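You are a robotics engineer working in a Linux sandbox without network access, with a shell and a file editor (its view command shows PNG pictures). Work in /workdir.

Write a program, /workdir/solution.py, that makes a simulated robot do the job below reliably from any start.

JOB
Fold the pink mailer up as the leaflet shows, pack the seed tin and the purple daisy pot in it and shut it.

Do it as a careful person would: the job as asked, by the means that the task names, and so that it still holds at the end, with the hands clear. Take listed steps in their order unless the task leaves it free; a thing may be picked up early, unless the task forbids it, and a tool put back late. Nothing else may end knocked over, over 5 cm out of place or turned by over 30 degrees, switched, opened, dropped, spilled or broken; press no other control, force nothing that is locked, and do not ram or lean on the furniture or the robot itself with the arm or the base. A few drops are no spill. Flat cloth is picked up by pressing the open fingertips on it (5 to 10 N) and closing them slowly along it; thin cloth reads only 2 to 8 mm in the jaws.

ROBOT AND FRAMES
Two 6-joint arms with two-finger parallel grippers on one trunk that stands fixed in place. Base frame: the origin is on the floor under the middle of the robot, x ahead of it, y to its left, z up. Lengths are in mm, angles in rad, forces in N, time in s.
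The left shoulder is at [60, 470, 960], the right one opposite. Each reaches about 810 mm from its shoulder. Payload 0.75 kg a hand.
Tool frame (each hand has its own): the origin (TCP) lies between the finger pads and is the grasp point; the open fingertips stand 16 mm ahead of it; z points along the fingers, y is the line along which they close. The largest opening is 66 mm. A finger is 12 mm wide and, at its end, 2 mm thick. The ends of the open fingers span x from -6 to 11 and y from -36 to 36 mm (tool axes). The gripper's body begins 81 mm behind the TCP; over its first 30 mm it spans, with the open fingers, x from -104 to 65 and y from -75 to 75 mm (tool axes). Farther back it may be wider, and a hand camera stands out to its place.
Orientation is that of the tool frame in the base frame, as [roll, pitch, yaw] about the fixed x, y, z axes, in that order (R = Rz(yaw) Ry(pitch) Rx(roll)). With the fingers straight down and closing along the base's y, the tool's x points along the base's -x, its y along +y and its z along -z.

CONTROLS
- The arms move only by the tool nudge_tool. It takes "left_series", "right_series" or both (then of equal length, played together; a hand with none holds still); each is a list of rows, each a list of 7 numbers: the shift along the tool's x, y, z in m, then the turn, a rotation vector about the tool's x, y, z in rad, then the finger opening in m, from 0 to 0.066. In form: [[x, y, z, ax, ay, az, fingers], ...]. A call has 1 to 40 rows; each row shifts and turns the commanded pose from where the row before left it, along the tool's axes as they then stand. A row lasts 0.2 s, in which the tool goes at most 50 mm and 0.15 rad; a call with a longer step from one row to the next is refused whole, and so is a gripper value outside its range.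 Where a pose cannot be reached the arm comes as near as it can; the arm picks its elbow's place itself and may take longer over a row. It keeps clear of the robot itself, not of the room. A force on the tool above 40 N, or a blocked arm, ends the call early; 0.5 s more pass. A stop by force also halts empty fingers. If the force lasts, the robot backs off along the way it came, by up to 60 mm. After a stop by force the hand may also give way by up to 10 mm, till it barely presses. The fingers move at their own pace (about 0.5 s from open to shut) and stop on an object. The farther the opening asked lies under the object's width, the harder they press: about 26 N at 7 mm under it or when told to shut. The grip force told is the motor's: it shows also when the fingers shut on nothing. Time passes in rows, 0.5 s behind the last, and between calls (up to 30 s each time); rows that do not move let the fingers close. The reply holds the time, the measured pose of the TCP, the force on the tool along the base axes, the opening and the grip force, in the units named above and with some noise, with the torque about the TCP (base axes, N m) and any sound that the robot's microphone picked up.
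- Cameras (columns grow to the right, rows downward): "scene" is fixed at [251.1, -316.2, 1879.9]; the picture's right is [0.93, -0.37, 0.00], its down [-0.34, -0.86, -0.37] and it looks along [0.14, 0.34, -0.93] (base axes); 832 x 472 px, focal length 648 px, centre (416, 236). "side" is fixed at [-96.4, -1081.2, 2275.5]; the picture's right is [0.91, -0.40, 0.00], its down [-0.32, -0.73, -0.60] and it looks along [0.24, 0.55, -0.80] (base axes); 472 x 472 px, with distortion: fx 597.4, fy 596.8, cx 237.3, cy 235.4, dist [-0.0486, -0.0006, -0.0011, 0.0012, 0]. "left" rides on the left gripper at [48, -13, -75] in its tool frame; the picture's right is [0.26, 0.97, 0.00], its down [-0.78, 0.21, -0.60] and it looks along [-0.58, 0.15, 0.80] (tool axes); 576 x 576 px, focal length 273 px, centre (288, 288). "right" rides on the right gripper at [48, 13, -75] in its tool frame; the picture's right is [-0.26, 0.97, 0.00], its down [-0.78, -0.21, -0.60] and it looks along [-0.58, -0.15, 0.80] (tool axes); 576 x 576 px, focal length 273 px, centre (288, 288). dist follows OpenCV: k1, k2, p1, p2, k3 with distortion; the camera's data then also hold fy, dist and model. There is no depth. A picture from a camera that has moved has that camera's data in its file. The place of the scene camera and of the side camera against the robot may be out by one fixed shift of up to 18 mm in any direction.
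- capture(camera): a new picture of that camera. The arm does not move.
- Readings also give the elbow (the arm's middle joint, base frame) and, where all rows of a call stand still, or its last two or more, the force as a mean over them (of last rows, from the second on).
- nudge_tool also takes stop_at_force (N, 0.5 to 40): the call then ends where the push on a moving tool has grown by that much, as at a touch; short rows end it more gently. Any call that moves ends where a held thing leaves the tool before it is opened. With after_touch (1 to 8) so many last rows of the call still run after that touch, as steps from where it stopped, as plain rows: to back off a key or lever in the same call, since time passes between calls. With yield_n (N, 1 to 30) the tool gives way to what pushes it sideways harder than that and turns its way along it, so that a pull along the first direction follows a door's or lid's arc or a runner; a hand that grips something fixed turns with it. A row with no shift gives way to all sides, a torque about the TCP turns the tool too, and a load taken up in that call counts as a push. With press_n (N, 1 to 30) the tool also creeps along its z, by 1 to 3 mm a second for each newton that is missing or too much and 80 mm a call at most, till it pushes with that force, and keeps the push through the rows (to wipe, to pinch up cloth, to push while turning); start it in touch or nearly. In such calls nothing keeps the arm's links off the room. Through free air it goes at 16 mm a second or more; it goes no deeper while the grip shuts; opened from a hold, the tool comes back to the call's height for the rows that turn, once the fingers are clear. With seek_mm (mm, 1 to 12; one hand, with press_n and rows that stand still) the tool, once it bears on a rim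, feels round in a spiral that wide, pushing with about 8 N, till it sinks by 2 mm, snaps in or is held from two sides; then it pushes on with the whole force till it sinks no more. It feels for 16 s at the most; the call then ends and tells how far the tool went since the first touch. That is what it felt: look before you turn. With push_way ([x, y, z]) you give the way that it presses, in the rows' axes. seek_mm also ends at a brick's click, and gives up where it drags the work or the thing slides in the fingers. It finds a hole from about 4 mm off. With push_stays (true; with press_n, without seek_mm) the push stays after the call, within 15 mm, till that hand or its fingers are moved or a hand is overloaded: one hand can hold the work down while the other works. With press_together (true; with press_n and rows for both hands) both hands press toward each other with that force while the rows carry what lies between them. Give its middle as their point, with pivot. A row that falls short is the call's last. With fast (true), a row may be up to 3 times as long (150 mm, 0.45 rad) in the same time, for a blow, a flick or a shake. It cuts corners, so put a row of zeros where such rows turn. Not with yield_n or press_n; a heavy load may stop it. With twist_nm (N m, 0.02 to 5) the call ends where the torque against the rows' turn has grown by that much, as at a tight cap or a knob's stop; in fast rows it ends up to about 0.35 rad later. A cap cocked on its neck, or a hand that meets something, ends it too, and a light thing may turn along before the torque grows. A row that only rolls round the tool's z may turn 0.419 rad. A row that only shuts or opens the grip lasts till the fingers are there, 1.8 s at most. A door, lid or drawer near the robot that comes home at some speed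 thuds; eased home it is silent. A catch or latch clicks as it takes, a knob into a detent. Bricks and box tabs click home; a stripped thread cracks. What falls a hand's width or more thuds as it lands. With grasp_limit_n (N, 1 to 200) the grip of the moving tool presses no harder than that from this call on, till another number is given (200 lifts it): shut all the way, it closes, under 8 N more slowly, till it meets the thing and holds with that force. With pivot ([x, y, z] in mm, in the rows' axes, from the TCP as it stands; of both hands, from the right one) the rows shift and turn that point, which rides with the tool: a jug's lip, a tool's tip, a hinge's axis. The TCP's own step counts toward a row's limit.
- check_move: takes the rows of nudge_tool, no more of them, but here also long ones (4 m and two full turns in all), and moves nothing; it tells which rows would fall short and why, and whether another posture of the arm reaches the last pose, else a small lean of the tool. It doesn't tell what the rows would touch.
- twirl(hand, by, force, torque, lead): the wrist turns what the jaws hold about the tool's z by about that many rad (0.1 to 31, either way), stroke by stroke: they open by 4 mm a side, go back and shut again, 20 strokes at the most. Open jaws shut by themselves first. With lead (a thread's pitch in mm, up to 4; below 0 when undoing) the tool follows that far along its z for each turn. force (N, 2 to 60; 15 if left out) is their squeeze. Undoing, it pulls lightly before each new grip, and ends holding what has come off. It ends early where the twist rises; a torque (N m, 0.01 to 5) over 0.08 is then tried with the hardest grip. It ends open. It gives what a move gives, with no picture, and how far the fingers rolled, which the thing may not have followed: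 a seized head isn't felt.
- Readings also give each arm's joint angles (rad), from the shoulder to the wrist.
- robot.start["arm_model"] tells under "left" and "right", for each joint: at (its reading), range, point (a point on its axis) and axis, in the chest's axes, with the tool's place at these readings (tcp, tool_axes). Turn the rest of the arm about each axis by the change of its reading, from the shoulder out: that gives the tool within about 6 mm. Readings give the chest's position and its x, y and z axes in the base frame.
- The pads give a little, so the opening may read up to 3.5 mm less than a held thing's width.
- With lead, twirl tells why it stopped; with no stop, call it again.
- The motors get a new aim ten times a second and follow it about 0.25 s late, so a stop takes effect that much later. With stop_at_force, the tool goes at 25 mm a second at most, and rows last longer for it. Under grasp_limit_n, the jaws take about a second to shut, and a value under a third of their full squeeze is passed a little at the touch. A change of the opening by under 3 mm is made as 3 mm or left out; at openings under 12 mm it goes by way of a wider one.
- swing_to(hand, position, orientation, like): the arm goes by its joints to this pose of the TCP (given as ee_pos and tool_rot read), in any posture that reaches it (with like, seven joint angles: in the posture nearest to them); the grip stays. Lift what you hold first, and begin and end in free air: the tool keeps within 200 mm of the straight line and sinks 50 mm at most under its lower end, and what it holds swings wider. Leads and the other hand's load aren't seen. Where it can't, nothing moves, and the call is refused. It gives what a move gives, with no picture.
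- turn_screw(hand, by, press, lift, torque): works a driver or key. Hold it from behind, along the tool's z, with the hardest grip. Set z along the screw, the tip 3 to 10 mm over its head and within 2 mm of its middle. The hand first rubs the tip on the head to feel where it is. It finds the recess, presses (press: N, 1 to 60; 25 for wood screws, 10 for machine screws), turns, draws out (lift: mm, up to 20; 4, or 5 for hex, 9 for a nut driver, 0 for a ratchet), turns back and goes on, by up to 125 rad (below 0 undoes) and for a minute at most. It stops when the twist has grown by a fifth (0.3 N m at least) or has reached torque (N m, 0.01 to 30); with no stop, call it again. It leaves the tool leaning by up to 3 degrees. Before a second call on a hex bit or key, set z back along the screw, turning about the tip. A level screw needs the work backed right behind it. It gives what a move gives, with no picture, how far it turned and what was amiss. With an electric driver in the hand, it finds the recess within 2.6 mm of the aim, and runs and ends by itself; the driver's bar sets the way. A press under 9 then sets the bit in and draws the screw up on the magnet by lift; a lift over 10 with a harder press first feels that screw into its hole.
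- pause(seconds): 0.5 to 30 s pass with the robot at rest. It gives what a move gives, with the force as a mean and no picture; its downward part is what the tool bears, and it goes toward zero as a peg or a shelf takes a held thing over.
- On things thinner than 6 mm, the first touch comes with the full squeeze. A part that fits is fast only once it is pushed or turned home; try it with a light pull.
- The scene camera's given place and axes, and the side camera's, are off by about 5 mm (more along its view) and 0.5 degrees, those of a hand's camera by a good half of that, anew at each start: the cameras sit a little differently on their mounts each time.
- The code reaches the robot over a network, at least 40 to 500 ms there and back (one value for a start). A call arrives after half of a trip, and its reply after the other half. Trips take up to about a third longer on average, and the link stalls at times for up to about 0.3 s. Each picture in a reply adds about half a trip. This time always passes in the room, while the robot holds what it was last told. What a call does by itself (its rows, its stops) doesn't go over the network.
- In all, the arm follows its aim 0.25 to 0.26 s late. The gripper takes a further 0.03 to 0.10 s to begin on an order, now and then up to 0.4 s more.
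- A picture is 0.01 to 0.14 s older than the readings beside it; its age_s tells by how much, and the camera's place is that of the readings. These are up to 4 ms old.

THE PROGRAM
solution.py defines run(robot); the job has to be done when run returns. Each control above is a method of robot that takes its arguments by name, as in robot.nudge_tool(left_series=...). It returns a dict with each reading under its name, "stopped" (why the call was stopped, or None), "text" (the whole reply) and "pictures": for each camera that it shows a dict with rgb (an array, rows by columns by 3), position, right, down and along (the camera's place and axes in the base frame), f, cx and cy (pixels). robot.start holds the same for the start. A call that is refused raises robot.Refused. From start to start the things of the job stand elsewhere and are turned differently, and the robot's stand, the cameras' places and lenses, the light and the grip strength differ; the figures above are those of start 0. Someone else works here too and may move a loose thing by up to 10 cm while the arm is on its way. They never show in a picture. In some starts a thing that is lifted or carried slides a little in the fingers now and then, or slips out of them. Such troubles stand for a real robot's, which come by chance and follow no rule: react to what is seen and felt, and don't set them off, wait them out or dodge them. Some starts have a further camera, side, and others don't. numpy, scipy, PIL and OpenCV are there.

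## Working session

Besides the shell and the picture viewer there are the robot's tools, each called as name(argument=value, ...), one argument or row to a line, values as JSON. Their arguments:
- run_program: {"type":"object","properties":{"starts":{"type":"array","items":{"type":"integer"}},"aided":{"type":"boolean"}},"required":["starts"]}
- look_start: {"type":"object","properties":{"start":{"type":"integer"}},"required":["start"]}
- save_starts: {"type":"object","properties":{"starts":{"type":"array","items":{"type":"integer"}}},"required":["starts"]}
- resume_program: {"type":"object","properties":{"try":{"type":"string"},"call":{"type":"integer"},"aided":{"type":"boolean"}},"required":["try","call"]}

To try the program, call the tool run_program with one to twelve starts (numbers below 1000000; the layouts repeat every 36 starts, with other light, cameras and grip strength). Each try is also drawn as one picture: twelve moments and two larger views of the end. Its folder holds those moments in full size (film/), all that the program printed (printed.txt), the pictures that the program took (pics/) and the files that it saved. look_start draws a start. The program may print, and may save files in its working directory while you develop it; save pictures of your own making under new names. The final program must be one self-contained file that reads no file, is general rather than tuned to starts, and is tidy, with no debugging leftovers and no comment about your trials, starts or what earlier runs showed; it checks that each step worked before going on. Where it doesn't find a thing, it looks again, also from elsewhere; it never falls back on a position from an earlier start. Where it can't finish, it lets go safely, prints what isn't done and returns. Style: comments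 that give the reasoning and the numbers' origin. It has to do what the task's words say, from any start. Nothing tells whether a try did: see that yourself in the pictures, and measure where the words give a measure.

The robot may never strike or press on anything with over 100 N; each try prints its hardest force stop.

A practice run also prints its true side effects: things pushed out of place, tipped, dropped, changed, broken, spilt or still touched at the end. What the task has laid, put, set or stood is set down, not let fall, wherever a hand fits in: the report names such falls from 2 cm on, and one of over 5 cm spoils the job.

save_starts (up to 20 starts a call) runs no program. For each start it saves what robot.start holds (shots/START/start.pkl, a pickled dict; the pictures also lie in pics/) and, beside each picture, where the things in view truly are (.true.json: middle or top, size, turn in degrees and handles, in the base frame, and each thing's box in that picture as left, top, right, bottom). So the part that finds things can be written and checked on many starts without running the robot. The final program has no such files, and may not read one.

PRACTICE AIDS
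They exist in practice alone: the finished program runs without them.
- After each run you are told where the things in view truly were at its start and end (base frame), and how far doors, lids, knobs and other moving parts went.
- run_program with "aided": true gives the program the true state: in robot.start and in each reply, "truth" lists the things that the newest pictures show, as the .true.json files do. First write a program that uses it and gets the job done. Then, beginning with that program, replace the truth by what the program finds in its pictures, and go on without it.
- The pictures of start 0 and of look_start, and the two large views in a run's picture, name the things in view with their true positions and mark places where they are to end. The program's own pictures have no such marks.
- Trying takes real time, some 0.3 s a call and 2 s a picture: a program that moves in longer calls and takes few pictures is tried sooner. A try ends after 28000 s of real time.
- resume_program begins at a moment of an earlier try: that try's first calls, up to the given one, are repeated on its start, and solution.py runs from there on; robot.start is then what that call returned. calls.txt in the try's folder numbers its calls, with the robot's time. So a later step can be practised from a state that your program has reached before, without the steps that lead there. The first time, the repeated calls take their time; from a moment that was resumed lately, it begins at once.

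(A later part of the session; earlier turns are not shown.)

```bash
cd /workdir; for s in 450 738 3618 90 198; do echo == $s; grep -v '^c' runs/090_start$s/sum.txt | cut -c1-170 | head -12; done; for s in 378 52 40 70 59; do echo == $s; grep -v '^c\|click' runs/090_start$s/sum.txt | cut -c1-170 | head -12; done; grep -A75 -e '-- prise' runs/090_start450/out.txt | cut -c1-190
```

```text
== 450
   cal [ 0.  -0.5 -0.3  0.5  0.2  0.1] [-1.1 -0.1 -0.4  3.1  1.6  3.6] 10 err [-1.3  0.   0. ] leaflet [568.  12.] [283.  30.]
   >> 137 right hand out of reach, approached as far as the arm can: row 5 (row 5: the arm would meet the robot's body; short by 5.0 mm and 0.017 rad)
trying again to raise the back wall: an arm fell short of its pose
   >> 147 right hand out of reach, approached as far as the arm can: row 4 (row 4: the arm would meet the robot's body; short by 5.0 mm and 0.017 rad)
trying again to raise the back wall: an arm fell short of its pose
   >> 158 right hand out of reach, approached as far as the arm can: row 4 (row 4: the arm would meet the robot's body; short by 8.0 mm and 0.017 rad)
trying again to raise the back wall: an arm fell short of its pose
   >> 169 right hand out of reach, approached as far as the arm can: row 5 (row 5: the arm would meet the robot's body; short by 8.0 mm and 0.017 rad)
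trying again to raise the back wall: an arm fell short of its pose
   >> 178 right hand out of reach, approached as far as the arm can: row 4 (row 4: the arm would meet the robot's body; short by 4.0 mm and 0.017 rad)
trying again to raise the back wall: an arm fell short of its pose
   >> 189 right hand out of reach, approached as far as the arm can: row 1 (row 1: the arm would meet the robot's body; short by 9.0 mm and 0.017 rad)
== 738
   cal [ 0.2 -0.5 -0.1  0.5  0.1  0.1] [-1.1 -0.3 -0.3  3.1  1.6  3.6] 10 err [-2.5  0.3 -0.1] leaflet [564.   4.] [283.  30.]
   >> 153 right hand out of reach, approached as far as the arm can: row 4 (row 4: the arm would meet the robot's body; short by 6.0 mm and 0.017 rad)
trying again to raise the back wall: an arm fell short of its pose
   >> 163 right hand out of reach, approached as far as the arm can: row 4 (row 4: the arm would meet the robot's body; short by 8.0 mm and 0.017 rad)
trying again to raise the back wall: an arm fell short of its pose
   >> 172 right hand out of reach, approached as far as the arm can: row 4 (row 4: the arm would meet the robot's body; short by 8.0 mm and 0.017 rad)
trying again to raise the back wall: an arm fell short of its pose
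   >> 184 right hand out of reach, approached as far as the arm can: row 5 (row 5: the arm would meet the robot's body; short by 8.0 mm and 0.017 rad)
trying again to raise the back wall: an arm fell short of its pose
   >> 194 right hand out of reach, approached as far as the arm can: row 4 (row 4: the arm would meet the robot's body; short by 7.0 mm and 0.017 rad)
trying again to raise the back wall: an arm fell short of its pose
   >> 205 right hand out of reach, approached as far as the arm can: row 3 (row 3: the arm would meet the robot's body; short by 3.0 mm and 0.0 rad)
== 3618
   cal [ 0.3 -0.4 -0.3  0.6  0.2 -0.3] [-1.1 -0.2 -0.3  3.2  1.6  3.4] 10 err [-2.9 -0.6 -0.5] leaflet [564.  -4.] [283.  30.]
   >> 143 right hand out of reach, approached as far as the arm can: row 5 (row 5: the arm would meet the robot's body; short by 5.0 mm and 0.017 rad)
trying again to raise the back wall: an arm fell short of its pose
   >> 152 right hand out of reach, approached as far as the arm can: row 4 (row 4: the arm would meet the robot's body; short by 5.0 mm and 0.017 rad)
trying again to raise the back wall: an arm fell short of its pose
   >> 162 right hand out of reach, approached as far as the arm can: row 4 (row 4: the arm would meet the robot's body; short by 8.0 mm and 0.017 rad)
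trying again to raise the back wall: an arm fell short of its pose
   >> 174 right hand out of reach, approached as far as the arm can: row 4 (row 4: the arm would meet the robot's body; short by 6.0 mm and 0.017 rad)
trying again to raise the back wall: an arm fell short of its pose
   >> 183 right hand out of reach, approached as far as the arm can: row 4 (row 4: the arm would meet the robot's body; short by 6.0 mm and 0.017 rad)
trying again to raise the back wall: an arm fell short of its pose
   >> 192 right hand out of reach, approached as far as the arm can: row 4 (row 4: the arm would meet the robot's body; short by 6.0 mm and 0.017 rad)
== 90
   cal [ 0.1 -0.4 -0.4  0.6  0.2 -0.1] [-0.8 -0.1 -0.3  3.1  1.6  3.5] 10 err [-3.1  0.2 -0.3] leaflet [564.   4.] [283.  30.]
   >> 147 right hand out of reach, approached as far as the arm can: row 6 (row 6: the arm would meet the robot's body; short by 8.0 mm and 0.017 rad)
trying again to raise the back wall: an arm fell short of its pose
   >> 157 right hand out of reach, approached as far as the arm can: row 6 (row 6: the arm would meet the robot's body; short by 7.0 mm and 0.017 rad)
trying again to raise the back wall: an arm fell short of its pose
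   >> 167 right hand out of reach, approached as far as the arm can: row 6 (row 6: the arm would meet the robot's body; short by 6.0 mm and 0.017 rad)
trying again to raise the back wall: an arm fell short of its pose
   >> 177 right hand out of reach, approached as far as the arm can: row 6 (row 6: the arm would meet the robot's body; short by 4.0 mm and 0.017 rad)
trying again to raise the back wall: an arm fell short of its pose
   >> 188 right hand out of reach, approached as far as the arm can: row 6 (row 6: the arm would meet the robot's body; short by 8.0 mm and 0.017 rad)
trying again to raise the back wall: an arm fell short of its pose
   >> 197 right hand out of reach, approached as far as the arm can: row 6 (row 6: the arm would meet the robot's body; short by 8.0 mm and 0.017 rad)
== 198
   cal [ 0.2 -0.4 -0.4  0.6  0.2 -0.1] [-1.  -0.2 -0.2  3.3  1.7  3.3] 10 err [-2.5 -0.3 -0.1] leaflet [564.   4.] [283.  30.]
   >> 141 right hand out of reach, approached as far as the arm can: row 5 (row 5: the arm would meet the robot's body; short by 7.0 mm and 0.017 rad)
trying again to raise the back wall: an arm fell short of its pose
   >> 151 right hand out of reach, approached as far as the arm can: row 5 (row 5: the arm would meet the robot's body; short by 6.0 mm and 0.017 rad)
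trying again to raise the back wall: an arm fell short of its pose
   >> 160 right hand out of reach, approached as far as the arm can: row 5 (row 5: the arm would meet the robot's body; short by 7.0 mm and 0.017 rad)
trying again to raise the back wall: an arm fell short of its pose
   >> 169 right hand out of reach, approached as far as the arm can: row 5 (row 5: the arm would meet the robot's body; short by 8.0 mm and 0.017 rad)
trying again to raise the back wall: an arm fell short of its pose
   >> 178 right hand out of reach, approached as far as the arm can: row 5 (row 5: the arm would meet the robot's body; short by 8.0 mm and 0.017 rad)
trying again to raise the back wall: an arm fell short of its pose
   >> 187 right hand out of reach, approached as far as the arm can: row 5 (row 5: the arm would meet the robot's body; short by 8.0 mm and 0.017 rad)
== 378
   cal [ 0.1 -0.5 -0.2  0.5  0.1 -0.3] [-1.  -0.2 -0.3  3.1  1.6  3.5] 10 err [-2.4  0.1 -0.2] leaflet [564.   4.] [283.  30.]
   >> 137 right hand out of reach, approached as far as the arm can: row 6 (row 6: the arm would meet the robot's body; short by 4.0 mm and 0.017 rad)
trying again to raise the back wall: an arm fell short of its pose
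   >> 623 stopped in row 29 (right hand): the held thing left the tool; the commanded pose is now the measured one
ALL DONE [393] MB
== 52
   cal [ 0.5  0.2 -0.2 -2.4 -0.6  0.7] [-0.2 -0.  -0.5  1.1 -1.1  1.7] 10 err [4.6 1.7 0. ] leaflet [612.  12.] [283.  30.]
   >> 318 left hand out of reach, approached as far as the arm can: row 15 (row 15: the arm can't take that pose from this posture; short by 3.0 mm an
   BRANCH 318 bear_down.travel [ 1.   0.7  1.3 -0.1  1.1 -2.1] [ 0.5  0.1  1.9 -1.6 -0.   0.1]
   >> 637 stopped in row 29 (right hand): the held thing left the tool; the commanded pose is now the measured one
ALL DONE [392] MB
== 40
   cal [-0.5  0.1  0.1  2.   0.6 -3.3] [-0.5  0.  -0.2  1.   1.6  0.5] 12 err [-2.9 -1.1 -0.2] leaflet [632. -12.] [287.8  30. ]
   >> 409 stopped in row 9 (left hand): the held thing left the tool; the commanded pose is now the measured one
   >> 410 stopped (left hand): the held thing left the tool; the commanded pose is now the measured one
   >> 649 stopped in row 21 (right hand): the held thing left the tool; the commanded pose is now the measured one
ALL DONE [394] MB
== 70
   cal [-1.2  0.2  0.3  1.7  1.2  1.8] [ 0.9  0.2 -0.5 -1.1 -0.6  0.7] 10 err [-0.2  0.1  0.4] leaflet [624.  92.] [289.5  30. ]
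   MOVED 101 purple daisy pot [ 554.5 -162. ] [ 627.3 -181.3] [ 626.7 -181.4]
   >> 408 stopped in row 9 (right hand): the held thing left the tool; the commanded pose is now the measured one
   >> 409 stopped (right hand): the held thing left the tool; the commanded pose is now the measured one
   >> 601 stopped in row 29 (right hand): the held thing left the tool; the commanded pose is now the measured one
ALL DONE [392] MB
== 59
   cal [ 0.7  0.3 -0.1 -0.4 -2.1 -2.2] [-0.4 -0.4  0.5  0.2  0.1  1. ] 10 err [ 3.2 -2.7 -0.4] leaflet [620. 144.] [293.7  30. ]
   >> 640 stopped in row 21 (right hand): the held thing left the tool; the commanded pose is now the measured one
ALL DONE [392] MB
-- prise up a lid wing
97 bear_down.travel |l [84 105 35] e[-1 0 0] F[-4 2 3]
98 slide.bear_down |l [84 104 11] e[-1 -1 0] F[-3 3 3]
99 slide.bear_down |l [86 104 4] e[1 -1 -1] F[0 -1 13]
100 bear_down.travel |r [178 -101 34] e[0 -1 -1] F[1 0 2]
101 slide.bear_down |r [178 -100 11] e[0 0 0] F[-3 -3 4]
102 slide.bear_down |r [179 -99 4] e[1 1 -1] F[-4 -6 20]
103 put_in_place.slide |l [117 161 4] e[7 12 -1] F[-2 -2 5] |r [232 -40 4] e[1 1 -1] F[-8 -8 17] box(42,39,6,t0)
104 put_in_place.slide |l [117 159 5] e[7 11 0] F[-4 2 2] |r [233 -40 4] e[1 1 -1] F[-6 -6 16] box(43,39,6,t0)
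105 put_in_place.slide |l [112 147 8] e[1 -2 3] F[-3 2 2] |r [233 -40 4] e[1 1 -1] F[-1 0 15] box(43,39,6,t0)
106 put_in_place.slide |l [111 147 4] e[-1 0 -1] F[-5 3 18] |r [233 -40 4] e[0 0 -1] F[-3 -5 17] box(43,39,6,t0)
107 slide.release |l [112 146 35] e[0 0 0] F[5 -3 -5] box(43,39,6,t0)
108 slide.release |r [234 -39 37] e[1 1 2] F[5 5 -6] box(43,40,6,t0)
113 LOOK [285.5  36.9  -2.3]  | err [-0.2  0.2 -0.3]  0.3s 
114 bear_down.travel |r [172 -53 34] e[2 -1 -1] F[-3 -3 3]
115 press.bear_down |r [171 -52 12] e[1 0 1] F[-3 -4 4]
116 press.bear_down |r [172 -51 5] e[2 1 0] F[-5 -7 19]
118 LOOK [286.1  37.9  -2.4]  | err [ 0.4  0.1 -0.5]  0.2s 
119 prise.travel |l [184 139 42] e[2 1 -3] F[-7 5 2]
120 prise_wing.prise |l [183 137 6] e[1 -1 0] F[1 0 2]
124 prise_wing.prise |l [180 136 1] e[-2 1 1] F[-8 5 14]
125 prise_wing.prise |l [180 129 0] e[-2 0 0] F[-11 22 13]
126 prise_wing.prise |l [182 135 48] e[0 1 2] F[8 -5 -4] LW=34
129 LOOK [286.4  38.2  -2.5] LW=34 | err [-0.3 -0.1  0.1]  0.2s 
# c129 prise up a lid wing [287  38  -3] LW=34
-- raise the back wall
130 look.release |r [171 -51 38] e[2 2 3] F[4 5 -5]
134 LOOK [286.6  39.   -2.5]  | err [-0.1 -0.1  0.2]  0.2s 
135 bear_down.travel |r [5 -48 34] e[1 2 -1] F[-2 -4 2] w24.3
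136 press.bear_down |r [4 -49 11] e[0 1 0] F[-1 -3 3] w24.3
#    >> 137 right hand out of reach, approached as far as the arm can: row 5 (row 5: the arm would meet the robot's body; short by 5.0 mm and 0.017 rad)
137 press.bear_down |r [5 -49 5] e[0 0 0] F[-1 -2 14] w24.3
# trying again to raise the back wall: an arm fell short of its pose
138 recover.release |r [4 -52 28] e[-1 -3 -7] F[1 4 -5] w24.3
143 LOOK [286.6  39.1  -2.5] front=1 back=0 lid=0 tuck=-0 LO=0 LT=-0 LI=0 LFE=-0 LBE=0 LW=34 RO=0 RT=-0 RI=-0 RFE=-0 RBE=0 RW=0 | err [-0.1  0.   0.2]  2.7s 
144 bear_down.travel |r [5 -51 35] e[1 -1 0] F[-2 -4 2] w24.0
145 press.bear_down |r [5 -51 12] e[1 -1 1] F[-2 -2 3] w24.0
#    >> 147 right hand out of reach, approached as far as the arm can: row 4 (row 4: the arm would meet the robot's body; short by 5.0 mm and 0.017 rad)
147 press.bear_down |r [4 -50 5] e[0 0 0] F[-2 -3 9] w24.0
# trying again to raise the back wall: an arm fell short of its pose
148 recover.release |r [5 -50 35] e[1 0 0] F[2 3 -5] w24.0
153 LOOK [286.6  39.1  -2.5] front=1 back=0 lid=-0 tuck=-0 LO=0 LT=-0 LI=0 LFE=-0 LBE=0 LW=34 RO=0 RT=-0 RI=0 RFE=-0 RBE=0 RW=0 | err [-0.1  0.   0.2]  2.9s 
154 bear_down.travel |r [5 -50 34] e[1 0 -1] F[-1 -4 3] w24.3
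155 press.bear_down |r [5 -49 12] e[1 1 1] F[-1 -2 4] w24.3
#    >> 158 right hand out of reach, approached as far as the arm can: row 4 (row 4: the arm would meet the robot's body; short by 8.0 mm and 0.017 rad)
158 press.bear_down |r [3 -49 5] e[0 0 0] F[-3 -4 6] w24.3
# trying again to raise the back wall: an arm fell short of its pose
159 recover.release |r [3 -48 37] e[0 1 2] F[2 3 -5] w24.3
164 LOOK [286.7  39.1  -2.6] front=1 back=0 lid=0 tuck=-0 LO=0 LT=-0 LI=0 LFE=-0 LBE=0 LW=34 RO=0 RT=-0 RI=-0 RFE=-0 RBE=0 RW=0 | err [-0.   0.1  0.2]  3.0s 
165 bear_down.travel |r [3 -49 36] e[-1 1 1] F[-2 -4 3] w24.3
166 press.bear_down |r [2 -50 11] e[-2 0 0] F[-1 -3 3] w24.3
#    >> 169 right hand out of reach, approached as far as the arm can: row 5 (row 5: the arm would meet the robot's body; short by 8.0 mm and 0.017 rad)
169 press.bear_down |r [6 -50 5] e[0 0 0] F[0 -3 11] w24.3
# trying again to raise the back wall: an arm fell short of its pose
170 recover.release |r [4 -50 32] e[-2 0 -3] F[2 4 -5] w24.3
175 LOOK [286.7  39.2  -2.5] front=1 back=0 lid=0 tuck=-0 LO=0 LT=-1 LI=1 LFE=0 LBE=0 LW=34 RO=0 RT=-0 RI=-0 RFE=-0 RBE=1 RW=0 | err [-0.   0.2  0.2]  3.3s 
176 bear_down.travel |r [4 -51 35] e[0 -1 0] F[-2 -3 3] w24.3
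177 press.bear_down |r [4 -50 10] e[0 0 -1] F[-1 -4 4] w24.3
#    >> 178 right hand out of reach, approached as far as the arm can: row 4 (row 4: the arm would meet the robot's body; short by 4.0 mm and 0.017 rad)
178 press.bear_down |r [3 -49 5] e[0 0 0] F[-1 -2 9] w24.3
# trying again to raise the back wall: an arm fell short of its pose
179 recover.release |r [4 -49 34] e[1 0 -1] F[2 3 -6] w24.3
184 LOOK [286.6  39.2  -2.5] front=0 back=0 lid=-0 tuck=-0 LO=0 LT=-0 LI=0 LFE=0 LBE=0 LW=34 RO=1 RT=-0 RI=-0 RFE=0 RBE=0 RW=0 | err [-0.1  0.2  0.2]  3.0s 
185 bear_down.travel |r [3 -50 37] e[-1 0 2] F[-1 -4 3] w23.7
186 press.bear_down |r [5 -49 13] e[1 1 2] F[-1 -2 4] w23.7
#    >> 189 right hand out of reach, approached as far as the arm can: row 1 (row 1: the arm would meet the robot's body; short by 9.0 mm and 0.017 rad)
# trying again to raise the back wall: an arm fell short of its pose
# NOT DONE raise the back wall
```

```bash
cd /workdir; grep -n "self\.place\|WORK_PLACE\|flat_place" src/5_job.py src/fake.py | cut -c1-170
```

```text
src/5_job.py:8:WORK_PLACE = vec(391, 20)
src/5_job.py:64:        self.place, self.leeway = None, 1       # where the mailer should lie for the present step
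src/5_job.py:311:    def flat_place(self):
src/5_job.py:319:        u, v = np.moveaxis(places - WORK_PLACE, -1, 0)
src/5_job.py:321:        for state in np.linspace(self.eyes.state()[:3], (*self.flat_place(), 0), 8) if self.angles['back'] < 15 else ():
src/5_job.py:403:        off_wing = WORK_PLACE[1] - MAP[..., 1]      # under 165 mm, the hand that packs will hardly get past the lid's wing
src/5_job.py:476:        for name in self.things if self.place is not None else ():
src/5_job.py:484:        for _ in range(3 if self.place is not None else 0):
src/5_job.py:485:            off = abs(self.eyes.state()[:3] - (*self.place, 0))
src/5_job.py:494:                self.hold_front(RIGHT, self.place)
src/5_job.py:512:                    for x, y, heading in np.linspace(state, (*self.place, 0), 6)]
src/5_job.py:523:        arms.reframe(vec(*self.place, TABLE), np.eye(3))
src/5_job.py:831:            self.hold_front(LEFT, WORK_PLACE + (0, 130))
src/5_job.py:835:        self.place = WORK_PLACE + (0, 20)
src/5_job.py:952:        self.place, self.leeway = self.flat_place(), 1.5
src/5_job.py:955:        self.place, self.leeway = WORK_PLACE, 1
src/5_job.py:976:        self.place = WORK_PLACE
src/fake.py:72:f=Fake(N); run(f); builtins.print(N,f.n,[l.strip()[:170] for l in open('sum.txt') if not l.startswith('c') and not l.startswith('PATH')][:4],getattr(S.job,
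```

```bash
cd /workdir; wc -l src/*.py; sed -n 1,140p src/5_job.py
```

```text
   154 src/1_kin.py
    67 src/2_model.py
   409 src/3_arm.py
   533 src/4_see.py
   997 src/5_job.py
   166 src/dev.py
    76 src/fake.py
  2402 total


# ---------------------------------------------------------------- the job

PAD = vec(2.5, 0, 0)            # between the finger pads
# Where the middle of the mailer's floor is brought once the lid is off the table.
# The hands need that much room between its front wall and the robot's platform.
WORK_PLACE = vec(391, 20)
TIN, POT = 'seed tin', 'purple daisy pot'
# Diameter and height; then the fingertips' height on it, the hand's dip and heading and the
# place in the box. These keep the hand off the walls and the raised lid, and the wings' way free.
THINGS = {TIN: (50, 18, 7, 79, 0, (-5, -19)), POT: (42, 36, 21, 66, 20, (19, 26))}
SIDE_U = 6.0                    # where along a side wall the fingers work
TIGHT = -9                      # the least gap there can be: the balls that stand for hand and card are that much too large


class Unfinished(Exception):
    """A part of the job failed however often it was tried."""


class NoGrasp(Trouble):
    """No grasp of a thing keeps the hand clear of the rest."""


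def viewing(hand, point, azimuth, dip, roll, distance):
    """The hand placed so that its camera sees this point beside the fingers."""
    sight = pointing(azimuth, dip, roll)
    axes = sight @ turn((0, np.radians(20), 0))
    camera = CAMERA_ON_HAND * (1, SIDE[hand], 1)
    return Goal(point - distance * sight[:, 2] + axes @ (TIP - camera), axes, TIP, OPEN)


def wing_grip(hand, back, lid, wing, skew, at, width=None, down=0.0):
    """The jaws across a lid wing, the fingers pointing at its crease and `skew` degrees toward the back wall."""
    Q, t = panel_poses({'back': back, 'lid': lid, hand + ' wing': wing})[hand + ' wing']
    return Goal(Q @ sided(hand, *at, 0) + t, Q @ sided_axes(hand, -90 - skew, 0, -90), PAD, width, -down * UP)


def wall_jaws(hand, dip, lean=0.2):
    """Tool axes for jaws across the side wall, with the big camera housing away from the
    lid, and which finger is then the inner one."""
    fingers, up = sided(hand, lean, -cos(dip), -sin(dip)), sided(hand, 0, -sin(dip), cos(dip))
    axes = axes_of(fingers, up)
    return (axes, 1) if axes[0, 0] > 0 else (axes_of(fingers, -up), -1)


def on_ridge(hand, along, force, width=14):
    """How the upper fingertip bears on a finished side wall. The lower one meets the
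    wall's outside first, which keeps the upper one out of the way of the lid's wing."""
    axes, pad = wall_jaws(hand, 30, 0.1)
    return sided(hand, along, 76.5, 67), axes, force, pad_tip(pad, width), width, sided(hand, 0, 26, 9)


class Job:
    def __init__(self, robot):
        self.arms = Arms(robot)
        self.eyes = Eyes(robot, self.arms)
        self.angles = self.eyes.angles
        self.arms.obstacles = self.obstacles
        self.move, self.travel, self.settle = self.arms.move, self.arms.travel, self.arms.settle
        self.holding = dict.fromkeys(SIDE)      # what each hand holds, how it opens and its way off
        self.things = {}                        # where the things stand that are not packed yet
        self.load = None                        # the thing in the right hand, and the way that it has come
        self.place, self.leeway = None, 1       # where the mailer should lie for the present step
        self.done = set()

    # ------------------------------------------------------------ looking and holding

    def obstacles(self, but=None):
        """The raised card and the things, as balls in the base frame."""
        shape = Shape(self.eyes.state())
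        card = np.vstack([COARSE[name] @ Q.T + t for name, Q, t in zip(NAMES, shape.turns, shape.shifts)])
        return np.vstack([np.c_[card, np.full(len(card), 6.0)][card[:, 2] > TABLE + 8], [(0, 0, 0, 0)],
                          *[(*place, TABLE + THINGS[name][1] / 2, 25) for name, place in self.things.items() if name != but]])

    def on_table(self, place):
        """A place on the table in the mailer's frame."""
        return self.arms.from_base(vec(*place, TABLE), np.eye(3))[0]

    def back_off(self, hand, distance, width=None):
        """Opens the jaws and draws the hand back along its fingers."""
        if width is not None:
            self.move({hand: Goal(width=width, push=(0, 0, 0))}, rest=2)
        p, R = self.arms.aim(hand)
        self.move({hand: Goal(p - distance * R[:, 2], tip=np.zeros(3), push=(0, 0, 0))})

    def release(self, hand):
        if self.holding[hand]:
            (_, width, way_off), self.holding[hand] = self.holding[hand], None
            opening = [Goal(width=width), Goal(), Goal()] if width else []
            self.move({hand: [Goal(push=(0, 0, 0)), *opening, *[Goal(self.arms.aimed_tip(hand) + step) for step in way_off]]})

    def stand_by(self, hand, point, azimuth, dip, distance):
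        """The hand waits beside the mailer, with all of it in its camera's view."""
        goal = viewing(hand, point, -azimuth * SIDE[hand] - self.eyes.state()[2], dip, 0, distance)
        if np.linalg.norm(self.arms.aimed_tip(hand) - goal.point) > 20:
            self.travel(hand, goal)
        self.arms.resync(hand)

    def look(self, *unsure, high=False, moved=4, free=False):
        """The hands that hold nothing stand by (with `free`, both), and the mailer is measured. `unsure`
        names the creases that may have changed much, `moved` how far (mm) it may have shifted."""
        hands = [hand for hand in SIDE if free or not self.holding[hand]]
        for hand in hands:
            self.release(hand)
        point, dip = (vec(20, 0, 120), 20) if high else (vec(0, 0, 30), 35)
        # If the pictures make no sense, the hands look from elsewhere; at last without the scene camera, which can't move.
        for outlook, fixed in (((90, dip, 360), ['scene']), ((65, 45, 470), ['scene']), ((90, dip, 390), [])):
            for hand in hands:
                self.stand_by(hand, point, *outlook)
            if self.eyes.look(fixed + hands, unsure, moved):
                break
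        else:
            raise Trouble('the mailer is not in sight, or not in any shape that it should have')
        for name, place in self.things.items():
            seen = self.eyes.find_thing(name, self.eyes.views)
            if seen is not None and 12 < np.linalg.norm(seen - place) < 120:
                self.things[name] = seen

    def look_for(self, name):
        """While no camera shows the thing, the right hand looks down from one place after another.
        Returns its place, and its heading if it is the pot and lies on its side."""
        last = self.things.get(name, (470, -170))
        for spot in (None, last, (560, -240), (380, -220), (540, -40), self.arms.origin[:2], (330, -80), (480, 160)):
            for dip, roll, distance in ((66, 0, 300), (58, 0, 380), (66, -90, 380)) if spot is not None else ():
                goal = viewing(RIGHT, self.on_table(spot), 50 - self.eyes.state()[2], dip, roll, distance)
                try:
                    if self.arms.gap(goal.point, goal.axes) > 25:
                        self.travel(RIGHT, goal)
                        break
                except Trouble:
                    continue
            place = self.eyes.find_thing(name)
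            if place is not None:
                return place, None
            fallen = name == POT and self.eyes.find_fallen_pot()
            if fallen:
                return fallen
        raise Trouble(f'the {name} is not in sight')
```

```bash
cd /workdir; sed -n 140,560p src/5_job.py
```

```text
    def locate(self, name):
        """Finds a thing. A pot that has slipped and fallen over is stood up, unless it lies in the box."""
        for _ in range(5):
            self.things[name], heading = self.look_for(name)
            if heading is None or self.packed(name):
                return
            self.stand_pot_up(self.things[name], heading)
        raise Trouble(f'the {name} will not stand')

    def holds(self, hand, what):
        return bool(self.holding[hand]) and self.holding[hand][0] == what

    def let_go(self, *unsure, high=False):
        if any(self.holding.values()):
            self.look(*unsure, high=high, moved=8, free=True)

    def bear_down(self, hand, what, point, axes, force, tip=TIP, width=OPEN, above=(0, 0, 30)):
        self.travel(hand, Goal(point + above, axes, tip, width), [Goal(point)])
        self.move({hand: Goal(point + 6 * UP)}, free=True)
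        self.settle(hand, within=1.5)
        self.holding[hand] = (what, None, [6 * UP, vec(*above)])
        self.move({hand: [Goal(point), Goal(push=-force * UP)]}, step=3)

    def press(self, hand, what, point, *how, high=False):
        """Holds the mailer down with the fingertips, and looks where that has left it."""
        if self.holds(hand, what):
            return
        self.let_go(high=high)
        self.bear_down(hand, what, point, *how)
        self.look(high=high)
        if np.linalg.norm((self.arms.tip(hand) - point)[:2]) > 15:
            raise Trouble('the mailer is not where the hand took hold')

    def hold_side(self, hand):
        """On the flat side wall, clear of the ears' swing. It takes more force, as it acts through a crease."""
        self.press(hand, 'side', sided(hand, -10, 142, 5), sided_axes(hand, -90, 38), 26, HEEL)

    def hold_floor(self, hand):
        """Between the standing walls, the hand leaning away from the lid."""
        self.press(hand, 'floor', sided(hand, -8, 22, 5), pointing(180, 98), 20, TIP, 46, (-12, 0, 85))

    def hold_ridge(self, hand):
        self.press(hand, 'ridge', *on_ridge(hand, -5, 16), high=True)
        if self.arms.tip(hand)[2] < 60:
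            raise Trouble('the finger has missed the side wall')

    def hold_front(self, hand, place=None):
        """Pinches the front wall, sets it upright, draws the mailer to a place if one is given, and bears down.
        The hand leans out to make room for the other one, but stands steeply between the lid's wings once these are bent."""
        if self.holds(hand, 'front') and place is None:
            return
        self.let_go('front')
        across, dip = (17, 82) if self.angles['tuck'] > 30 else (40, 65)
        now, upright = (on_panel('front', {'front': a}, -99, across * SIDE[hand]) for a in (self.angles['front'], 89))
        axes = sided_axes(hand, -90, dip, 180)
        way_off = [-42 * axes[:, 2], -42 * axes[:, 2] - vec(45 if dip > 70 else 4, 0, 0)]
        self.travel(hand, Goal(now + way_off[1], axes, PAD, 50 if self.angles['front'] < 85 else 30), [Goal(upright)])
        self.holding[hand] = ('front', 30 if dip > 70 else 36, way_off)
        self.move({hand: [Goal(now + way_off[0]), Goal(now)]}, free=True)
        self.move({hand: Goal(upright, width=8)}, step=3)
        self.pinch(hand, 'front wall')
        self.angles['front'] = 90
        if place is not None:
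            self.arms.reframe(vec(*place, TABLE), np.eye(3))
            self.move({hand: Goal(upright, axes)}, step=5)
        self.move({hand: Goal(push=-16 * UP)})
        self.look('front', moved=10, high=self.angles['tuck'] > 30)

    def pinch(self, hand, what):
        """One layer of card reads about 2 mm in the shut jaws."""
        self.move({hand: Goal(width=0)}, rest=3)
        if not 0.9 < self.arms.arm[hand].opening < 3.5:
            raise Trouble(f'the {what} is not in the jaws')

    def grip(self, hand, what, goal, then, distance=55):
        """Slides the open jaws over a panel along the fingers, and shuts them."""
        self.travel(hand, Goal(goal.point - distance * goal.axes[:, 2], goal.axes, goal.tip, goal.width), [goal, *then])
        self.move({hand: goal}, free=True)
        self.pinch(hand, what)

    def recover(self):
        """A thing still in the jaws is put back. Both hands let go and draw back, the holding
        one last, and everything is measured anew."""
        if self.load:
            (name, trail), self.load = self.load, None
            with suppress(Trouble):
                self.check_held(name)
                self.move({RIGHT: [*trail[:0:-1], Goal(trail[0].point + 7 * UP, trail[0].axes)]})
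                self.set_down(name, trail[0].point, 65 * UP)
        for hand in sorted(SIDE, key=lambda hand: bool(self.holding[hand])):
            at_mailer = any((abs(self.arms.tip(hand)) < room).all() for room in ((240, 230, 60), (240, 140, 240)))
            try:
                if self.holding[hand]:
                    self.release(hand)
                elif at_mailer or self.arms.clearance(hand) < 15:
                    width = min(OPEN, self.arms.arm[hand].opening + 14)
                    self.move({hand: Goal(width=width, push=(0, 0, 0))}, rest=2, grasp_limit_n=200)
                    self.back_off(hand, 65)
            except Trouble:
                self.move({hand: Goal(self.arms.aimed_tip(hand) + 40 * UP, push=(0, 0, 0))})
        if 'survey' in self.done:
            self.look(*CREASES, moved=100)

    def until(self, what, done, step, *arguments, tries=6):
        """Repeats a step till its result is seen or felt."""
        lost = False
        for attempt in range(tries):
            try:
                if lost:
                    self.recover()
                    lost = False
                if not done():
                    self.clear_the_way()
                    self.put_in_place(1.6 if attempt else 1)
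                    step(*arguments)
                if done():
                    return
            except Trouble as trouble:
                print(f'trying again to {what}: {trouble}')
                lost = True
        raise Unfinished(what)

    # ------------------------------------------------------------ getting ready

    def survey(self):
        """Finds the blank, calibrates both arms and the scene camera on it, and maps the table."""
        eyes, arms = self.eyes, self.arms
        eyes.sightings, eyes.touches, eyes.scene = [], [], None
        for azimuth in (90, 60, 115):
            for hand, s in SIDE.items():
                self.travel(hand, viewing(hand, self.on_table((400, 30 * s)), -azimuth * s - eyes.state()[2], 50, 0, 500))
                arms.resync(hand)
            if eyes.find_blank():
                break
        else:
            raise Trouble('the mailer is not in sight')
        for hand, s in SIDE.items():
            away = Goal(arms.aimed_tip(hand), arms.aim(hand)[1], TIP)
            for azimuth, dip, roll in ((90, 48, 0), (50, 62, -90), (15, 70, 180), (75, 45, 180), (100, 55, -90), (70, 62, 0)):
                # Where the blank lies far from this arm, the hand looks at it from nearer its shoulder.
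                for nearer in (0, 80, 160):
                    point = vec(50, 0, 0) + nearer * arms.axes.T @ unit((shoulder(hand) - arms.origin) * (1, 1, 0))
                    goal = viewing(hand, point, -azimuth * s - eyes.state()[2], dip, roll * s, 330)
                    try:
                        if arms.gap(goal.point, goal.axes) > 25:
                            self.travel(hand, goal)
                            eyes.sight(hand)
                            break
                    except Trouble:
                        continue
            self.travel(hand, away)
        eyes.finish_survey()
        # A camera cannot tell how far ahead of it the fingertips are, so each hand also touches the blank.
        for hand in SIDE:
            spot, axes = self.flat_spot(hand)
            self.bear_down(hand, 'touch', spot + 4 * UP, axes, 0, HEEL, 0)
            for depth in range(1, 14, 2):
                self.move({hand: Goal(spot - depth * UP, push=-6 * UP)}, step=3, rest=2)
                if arms.exerted(hand)[2] < -15 or arms.miss(hand)[2] > 4.5:      # stretched far, an arm is too soft for 15 N
                    break
            else:
                raise Trouble('the hand does not meet the blank')
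            eyes.touches.append((hand, arms.arm[hand].q))
            self.release(hand)
        eyes.calibrate()
        before = eyes.state()
        self.look()
        if np.linalg.norm((eyes.state() - before)[:3]) < 15:
            self.done.add('survey')

    def flat_place(self):
        """Where the blank lies for its first folds. It gives up to 32 mm of its room at the platform
        if the lid's end, or the camera housing of the hand at its wing, would meet the leaflet."""
        gap = self.arms.leaflet.gap(vec(315, 30, TABLE) + [(283, -49, 0), (283, 49, 0), (338, 140, 52), (350, 210, 80)]).min()
        return vec(315 - np.clip(8 - gap / cos(30), 0, 32), 30)

    def in_the_way(self, places, margin=0):
        """Whether things at these places would meet the hands or the blank on its way."""
        u, v = np.moveaxis(places - WORK_PLACE, -1, 0)
        blocked = u < np.interp(v, [-310, -235, -120, -50], [125, 166, 166, 213]) - margin
        for state in np.linspace(self.eyes.state()[:3], (*self.flat_place(), 0), 8) if self.angles['back'] < 15 else ():
            rim = RIM[::3] @ yawed(np.radians(state[2])).T + vec(*state[:2], 0)
            blocked |= cdist(places.reshape(-1, 2), rim[:, :2]).min(1).reshape(blocked.shape) < 42 - margin
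        return blocked

    def spare_reach(self, name, places):
        """How much farther out the right hand could take this thing at the dip it is packed at."""
        return 588 + 216 * cos(THINGS[name][3]) - np.linalg.norm(places - shoulder(RIGHT)[:2], axis=-1)

    def parked(self, name):
        return not self.in_the_way(self.things[name], 7) and self.spare_reach(name, self.things[name]) > 0

    def hover(self, name, holds, way_for, least_gap):
        """Brings the right hand over a thing, clear of everything. Each hold is a dip, a roll, the best
        heading and the least. Returns the way, of which `way_for` gives what follows the grasp."""
        _, height, low = THINGS[name][:3]
        point, things, options = self.on_table(self.things[name]) + low * UP, self.obstacles(name), []
        for rank, (dip, roll, best, least) in enumerate(holds):
            for heading in range(least, 150, 10):
                axes, usual = (pointing(h - self.eyes.state()[2], dip, roll) for h in (heading, best))
                way = [Goal(point + (height + 35) * UP, axes, TIP, OPEN), Goal(point, axes), *way_for(point, usual)]
                gap = self.arms.gap_along(way[:4], things)
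                options += [(5 * rank + abs(heading - best) / 10 - min(gap, 15), way)] * int(gap > least_gap)
        for _, way in sorted(options, key=lambda option: option[0]):
            try:
                self.travel(RIGHT, way[0], way[1:])
                return way
            except Trouble:
                continue
        raise NoGrasp(f'the hand cannot get at the {name}')

    def pick(self, name, holds, way_for, least_gap=3):
        """Takes a thing up, after a last look at it from close by. Returns the way on."""
        _, height, low = THINGS[name][:3]
        for _ in range(4):
            way = self.hover(name, holds, way_for, least_gap)
            self.settle(RIGHT)
            self.locate(name)
            point = self.on_table(self.things[name]) + low * UP
            if np.linalg.norm(point - way[1].point) < 10 and np.linalg.norm(self.arms.tip(RIGHT) - way[0].point) < 10:
                self.move({RIGHT: Goal(point + (height - low + 8) * UP)}, free=True)
                self.settle(RIGHT)
                self.grasp(name, point)
                return way[2:]
        raise Trouble(f'the {name} does not stay where it was seen')

    def grasp(self, name, point):
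        self.move({RIGHT: Goal(point)}, step=8)
        self.move({RIGHT: Goal(width=20)}, rest=5, grasp_limit_n=12)
        self.check_held(name)
        self.load = (name, [])

    def carry(self, name, way):
        for goal in way:
            self.load[1].append(Goal(self.arms.aimed_tip(RIGHT), self.arms.aim(RIGHT)[1]))
            self.move({RIGHT: goal}, free=True)
            self.check_held(name)

    def check_held(self, name):
        if not -7 < self.arms.arm[RIGHT].opening - THINGS[name][0] < 3:
            raise Trouble(f'the {name} is not in the jaws')

    def set_down(self, name, point, way_off):
        """Lowers the held thing till it stands, and lets go."""
        self.settle(RIGHT)
        self.move({RIGHT: Goal(point + 7 * UP)}, step=12)
        self.move({RIGHT: Goal(point - 4 * UP)}, step=3)
        self.check_held(name)
        self.load = None
        self.move({RIGHT: Goal(width=self.arms.arm[RIGHT].opening + 8)}, rest=3, grasp_limit_n=200)
        self.move({RIGHT: Goal(point + way_off)}, step=12)

    def park(self, name, least_gap=3):
        """Moves a thing to a free spot beyond the right side wall."""
        self.let_go()
        self.locate(name)
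        place, others = self.things[name], [place for other, place in self.things.items() if other != name]
        # The pot is taken at a flatter dip, so it can stand farther out than the tin.
        wish = (555, -260) if name == TIN else (645, -280)
        room = self.eyes.room(self.things.values())
        hand = (OPEN_HAND[:, :3] - TIP) @ pointing(10, THINGS[name][3], 180).T + (TABLE + THINGS[name][2]) * UP
        off_leaflet = (self.arms.leaflet.gap(np.dstack([MAP, 0 * room])[:, :, None] + hand) - OPEN_HAND[:, 3]).min(2)
        off_wing = WORK_PLACE[1] - MAP[..., 1]      # under 165 mm, the hand that packs will hardly get past the lid's wing
        cost = (np.linalg.norm(MAP - wish, axis=2) + 5 * np.maximum(0, 45 - room) + 4 * np.maximum(0, 25 - off_leaflet)
                + 4 * np.maximum(0, 165 - off_wing)
                + sum(np.maximum(0, 90 - np.linalg.norm(MAP - other, axis=2)) ** 2 / 3 for other in others)
                + 1000 * self.in_the_way(MAP) + 3000 * ((self.spare_reach(name, MAP) < 15) | (room < 28) | (off_leaflet < 8)))
        spot = MAP[np.unravel_index(cost.argmin(), cost.shape)]
        end = self.on_table(spot) + THINGS[name][2] * UP

        def way_for(point, axes):
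            by_others = [np.linalg.norm(point - self.on_table(other)) + np.linalg.norm(spot - other) for other in others]
            lift = (48 if min(by_others, default=np.inf) < np.linalg.norm(end - point) + 110 else 18) * UP
            return [Goal(point + lift), Goal(end + lift, axes), Goal(end)]

        # The camera housing is turned away from the platform or from the leaflet, whichever is nearer.
        # At the flat dips it stands over the fingers, and the hand gets in beside the raised lid;
        # their headings keep the wrist from passing its straight posture.
        dip = THINGS[name][3] - 14 * (self.spare_reach(name, place) < 0)
        # With the housing turned in, the wrist's last joint meets its stop where the heading is the arm's own.
        heading = min(10, np.degrees(np.arctan2(*(spot - shoulder(RIGHT)[:2])[::-1])) - 12)
        holds = [(dip, 0 if place[0] < 380 else 180, heading, -50), (56, 0, 70, 60), (46, 0, 70, 50)]
        if name == POT:
            holds.append((38, 0, 70, 10))
        way = self.pick(name, holds, way_for, least_gap)
        self.carry(name, way[:-1])
        self.set_down(name, end, 65 * UP)
        self.things[name] = spot
        self.locate(name)

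    def ways_to_stand(self, place, heading):
        """Ways to stand up the pot that lies here, the best first. Fingers that point toward its foot, halfway
        between its axis and the plumb line, do it by a half turn of the wrist. Where the arm or the room
        does not allow these, steep fingers first turn the pot on the table to a heading that does."""
        collar, things = self.on_table(place) + 21 * UP, self.obstacles(POT)

        def feasible(axes, spin, rise):
            point = collar + 8 * axes[:, 2]
            turning = [Goal(point + 20 * UP, turn(np.radians(t * spin)) @ axes) for t in np.linspace(0, 1, 5)]
            way = [Goal(point - 55 * axes[:, 2], axes, TIP, OPEN), Goal(point), *turning, Goal(point + rise * UP)]
            with suppress(Trouble):
                self.arms.posture_for(RIGHT, way)
                if self.arms.gap_along(way, things) > 3:
                    yield way

        def tipping(foot):
            for roll, angle in product((0, 180), (180, -180, 165, -165)):
                axes = pointing(foot, 51.5, roll)
                yield from feasible(axes, angle * axes[:, 2], 8)

        foot = heading - self.eyes.state()[2]
        yield from tipping(foot)
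        good = [h for h in range(-90, 150, 15) if all(any(tipping(h + doubt)) for doubt in (-8, 8))]
        for share, wish in product((1, 0.6, 0.3), sorted(good, key=lambda h: cos(h - foot), reverse=True)):
            for lean, dip, roll in product((0, -15, 15), (90, 70, 110), (0, 180)):
                axes = turn(np.radians(lean) * vec(cos(foot), sin(foot), 0)) @ pointing(foot, dip, roll)
                yield from feasible(axes, share * ((wish - foot + 180) % 360 - 180) * UP, 0)

    def stand_pot_up(self, place, heading):
        for way in self.ways_to_stand(place, heading):
            with suppress(Trouble):
                self.travel(RIGHT, way[0], way[1:])
                break
        else:
            raise NoGrasp(f'the hand cannot get at the fallen {POT}')
        self.settle(RIGHT)
        self.grasp(POT, way[1].point)
        self.carry(POT, way[2:-1])
        self.set_down(POT, way[-1].point, -80 * way[0].axes[:, 2])

    def packed(self, name):
        return self.side_stands(LEFT) and self.eyes.in_box(self.things[name])

    def clear_the_way(self):
        """Someone may have put a thing into the way. One that the lid hangs over has to wait."""
        for name in self.things if self.place is not None else ():
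            if not self.parked(name):
                with suppress(NoGrasp):
                    self.park(name)

    def put_in_place(self, strictness):
        """The hands only reach all round the mailer within about 8 mm, 14 mm and 3.5 degrees of its place."""
        allowed = self.leeway / strictness * vec(8, 14, 3.5)
        for _ in range(3 if self.place is not None else 0):
            off = abs(self.eyes.state()[:3] - (*self.place, 0))
            if (off < allowed).all():
                return
            # Fingertips on the ridges steer the box less well than a pinch of its front wall, but reach it farther off.
            flat = [self.angles[hand + ' outer'] < 10 for hand in SIDE]
            firm = all(lies or self.side_stands(hand) for lies, hand in zip(flat, SIDE))
            if all(flat) or firm and (off > (35, 40, 12)).any():
                self.slide()
            else:
                self.hold_front(RIGHT, self.place)

    def flat_spot(self, hand):
        """Where and how the fingertips press on the flat card: on side wall, ear or wing, whichever first keeps
        the hand off the platform. At a dip under 55 degrees the pads would not touch, and the fingers' shells have no grip."""
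        choice = [(30, 125), (85, 105), (178, 100)] if self.angles['back'] < 15 else [(-10, 138)]
        spots = [sided(hand, u, v, 5) for u, v in choice]
        return (next((spot for spot in spots if (self.arms.origin + self.arms.axes @ spot)[0] > 320), spots[-1]),
                self.arms.axes.T @ sided_axes(hand, -82, 55))

    def slide(self):
        """Drags the mailer to its place and squares it, by the fingertips of both hands pressed on it far apart."""
        self.let_go()
        arms, state, ways = self.arms, self.eyes.state()[:3], {}
        for hand in SIDE:
            spot, *how = on_ridge(hand, -5, 14, 30) if self.side_stands(hand) else (*self.flat_spot(hand), 14, HEEL, 0)
            self.bear_down(hand, 'slide', spot, *how)
            path = [self.on_table((x, y)) + arms.axes.T @ yawed(np.radians(heading)) @ spot
                    for x, y, heading in np.linspace(state, (*self.place, 0), 6)]
            # The table holds back with about half of the press, and the soft joints would trail by that.
            drags = [6 * step / max(np.linalg.norm(step), 2) - 14 * UP for step in np.diff(path, axis=0)]
            ways[hand] = [Goal(push=drags[0]), *[Goal(point, push=drag) for point, drag in zip(path[1:], drags)]]
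        self.move(ways, step=8)
        for _ in range(3):
            if max(np.linalg.norm(arms.miss(hand)[:2]) for hand in SIDE) > 3:
                self.move({hand: Goal(push=arms.exerted(hand) * (1, 1, 0) - 14 * UP) for hand in SIDE})
        self.move({hand: Goal((*arms.tip(hand)[:2], arms.aimed_tip(hand)[2]), push=-14 * UP) for hand in SIDE})
        for hand in SIDE:
            self.release(hand)
        arms.reframe(vec(*self.place, TABLE), np.eye(3))
        self.look(moved=25)

    # ------------------------------------------------------------ front and back wall

    def prise(self, hand, crease, out, length, angle):
        """Lifts a flap off the table. A fingertip slides along the table into its cut edge and
        presses on it toward the crease; the pad's friction then carries the edge up its arc."""
        depth = min(15, length * sin(max(angle, 0)))
        axes = pointing(np.degrees(np.arctan2(-out[1], -out[0])), 80, -90)

        def edge(a, force):
            along = cos(a) * out + sin(a) * UP
            return Goal(crease + length * along + depth * axes[:, 2], push=-force * along)

        arc = [edge(angle + a, 8 if depth < 8 else 5) for a in (3, 6, 12, 18, 26, 34, 42, 50, 58, 66, 74) if angle + a < 78]
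        start = edge(angle, 0).point
        self.travel(hand, Goal(start + 9 * out + 45 * UP, axes, pad_tip(1), OPEN), [Goal(start), *arc])
        self.move({hand: Goal(start + 9 * out + 6 * UP)}, free=True)
        self.settle(hand)
        if start[2] < 2:
            self.move({hand: [Goal(start + 6 * out), Goal(push=-10 * UP)]}, step=3)
            start[2] = self.arms.tip(hand)[2]
            self.move({hand: [Goal(start + 6 * out, push=-6 * UP), Goal(start, push=-11 * out - 6 * UP)]}, step=3)
        else:
            self.move({hand: [Goal(start + 6 * out), edge(angle, 4)]}, step=3)
        self.move({hand: [*arc, Goal(push=(0, 0, 0)), Goal(arc[-1].point + 47 * out - 8 * UP)]})

    def prise_wing(self):
        """The left lid wing, bent up a little, is the handle by which the back wall is raised."""
        self.press(RIGHT, 'lid', vec(170, -52, 5), pointing(70, 46), 16, HEEL)
        self.prise(LEFT, vec(182, 72, 0), vec(0, 1, 0), 56.5, self.angles['left wing'])
        self.angles['left wing'] = 30
        self.look('left wing')

    def raise_back(self):
        """Lid and back wall go up together. The wing unbends on the way, which keeps the arm in reach."""
        self.press(RIGHT, 'flat floor', vec(4, -50, 5), pointing(76, 38), 18, HEEL, 24)
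```

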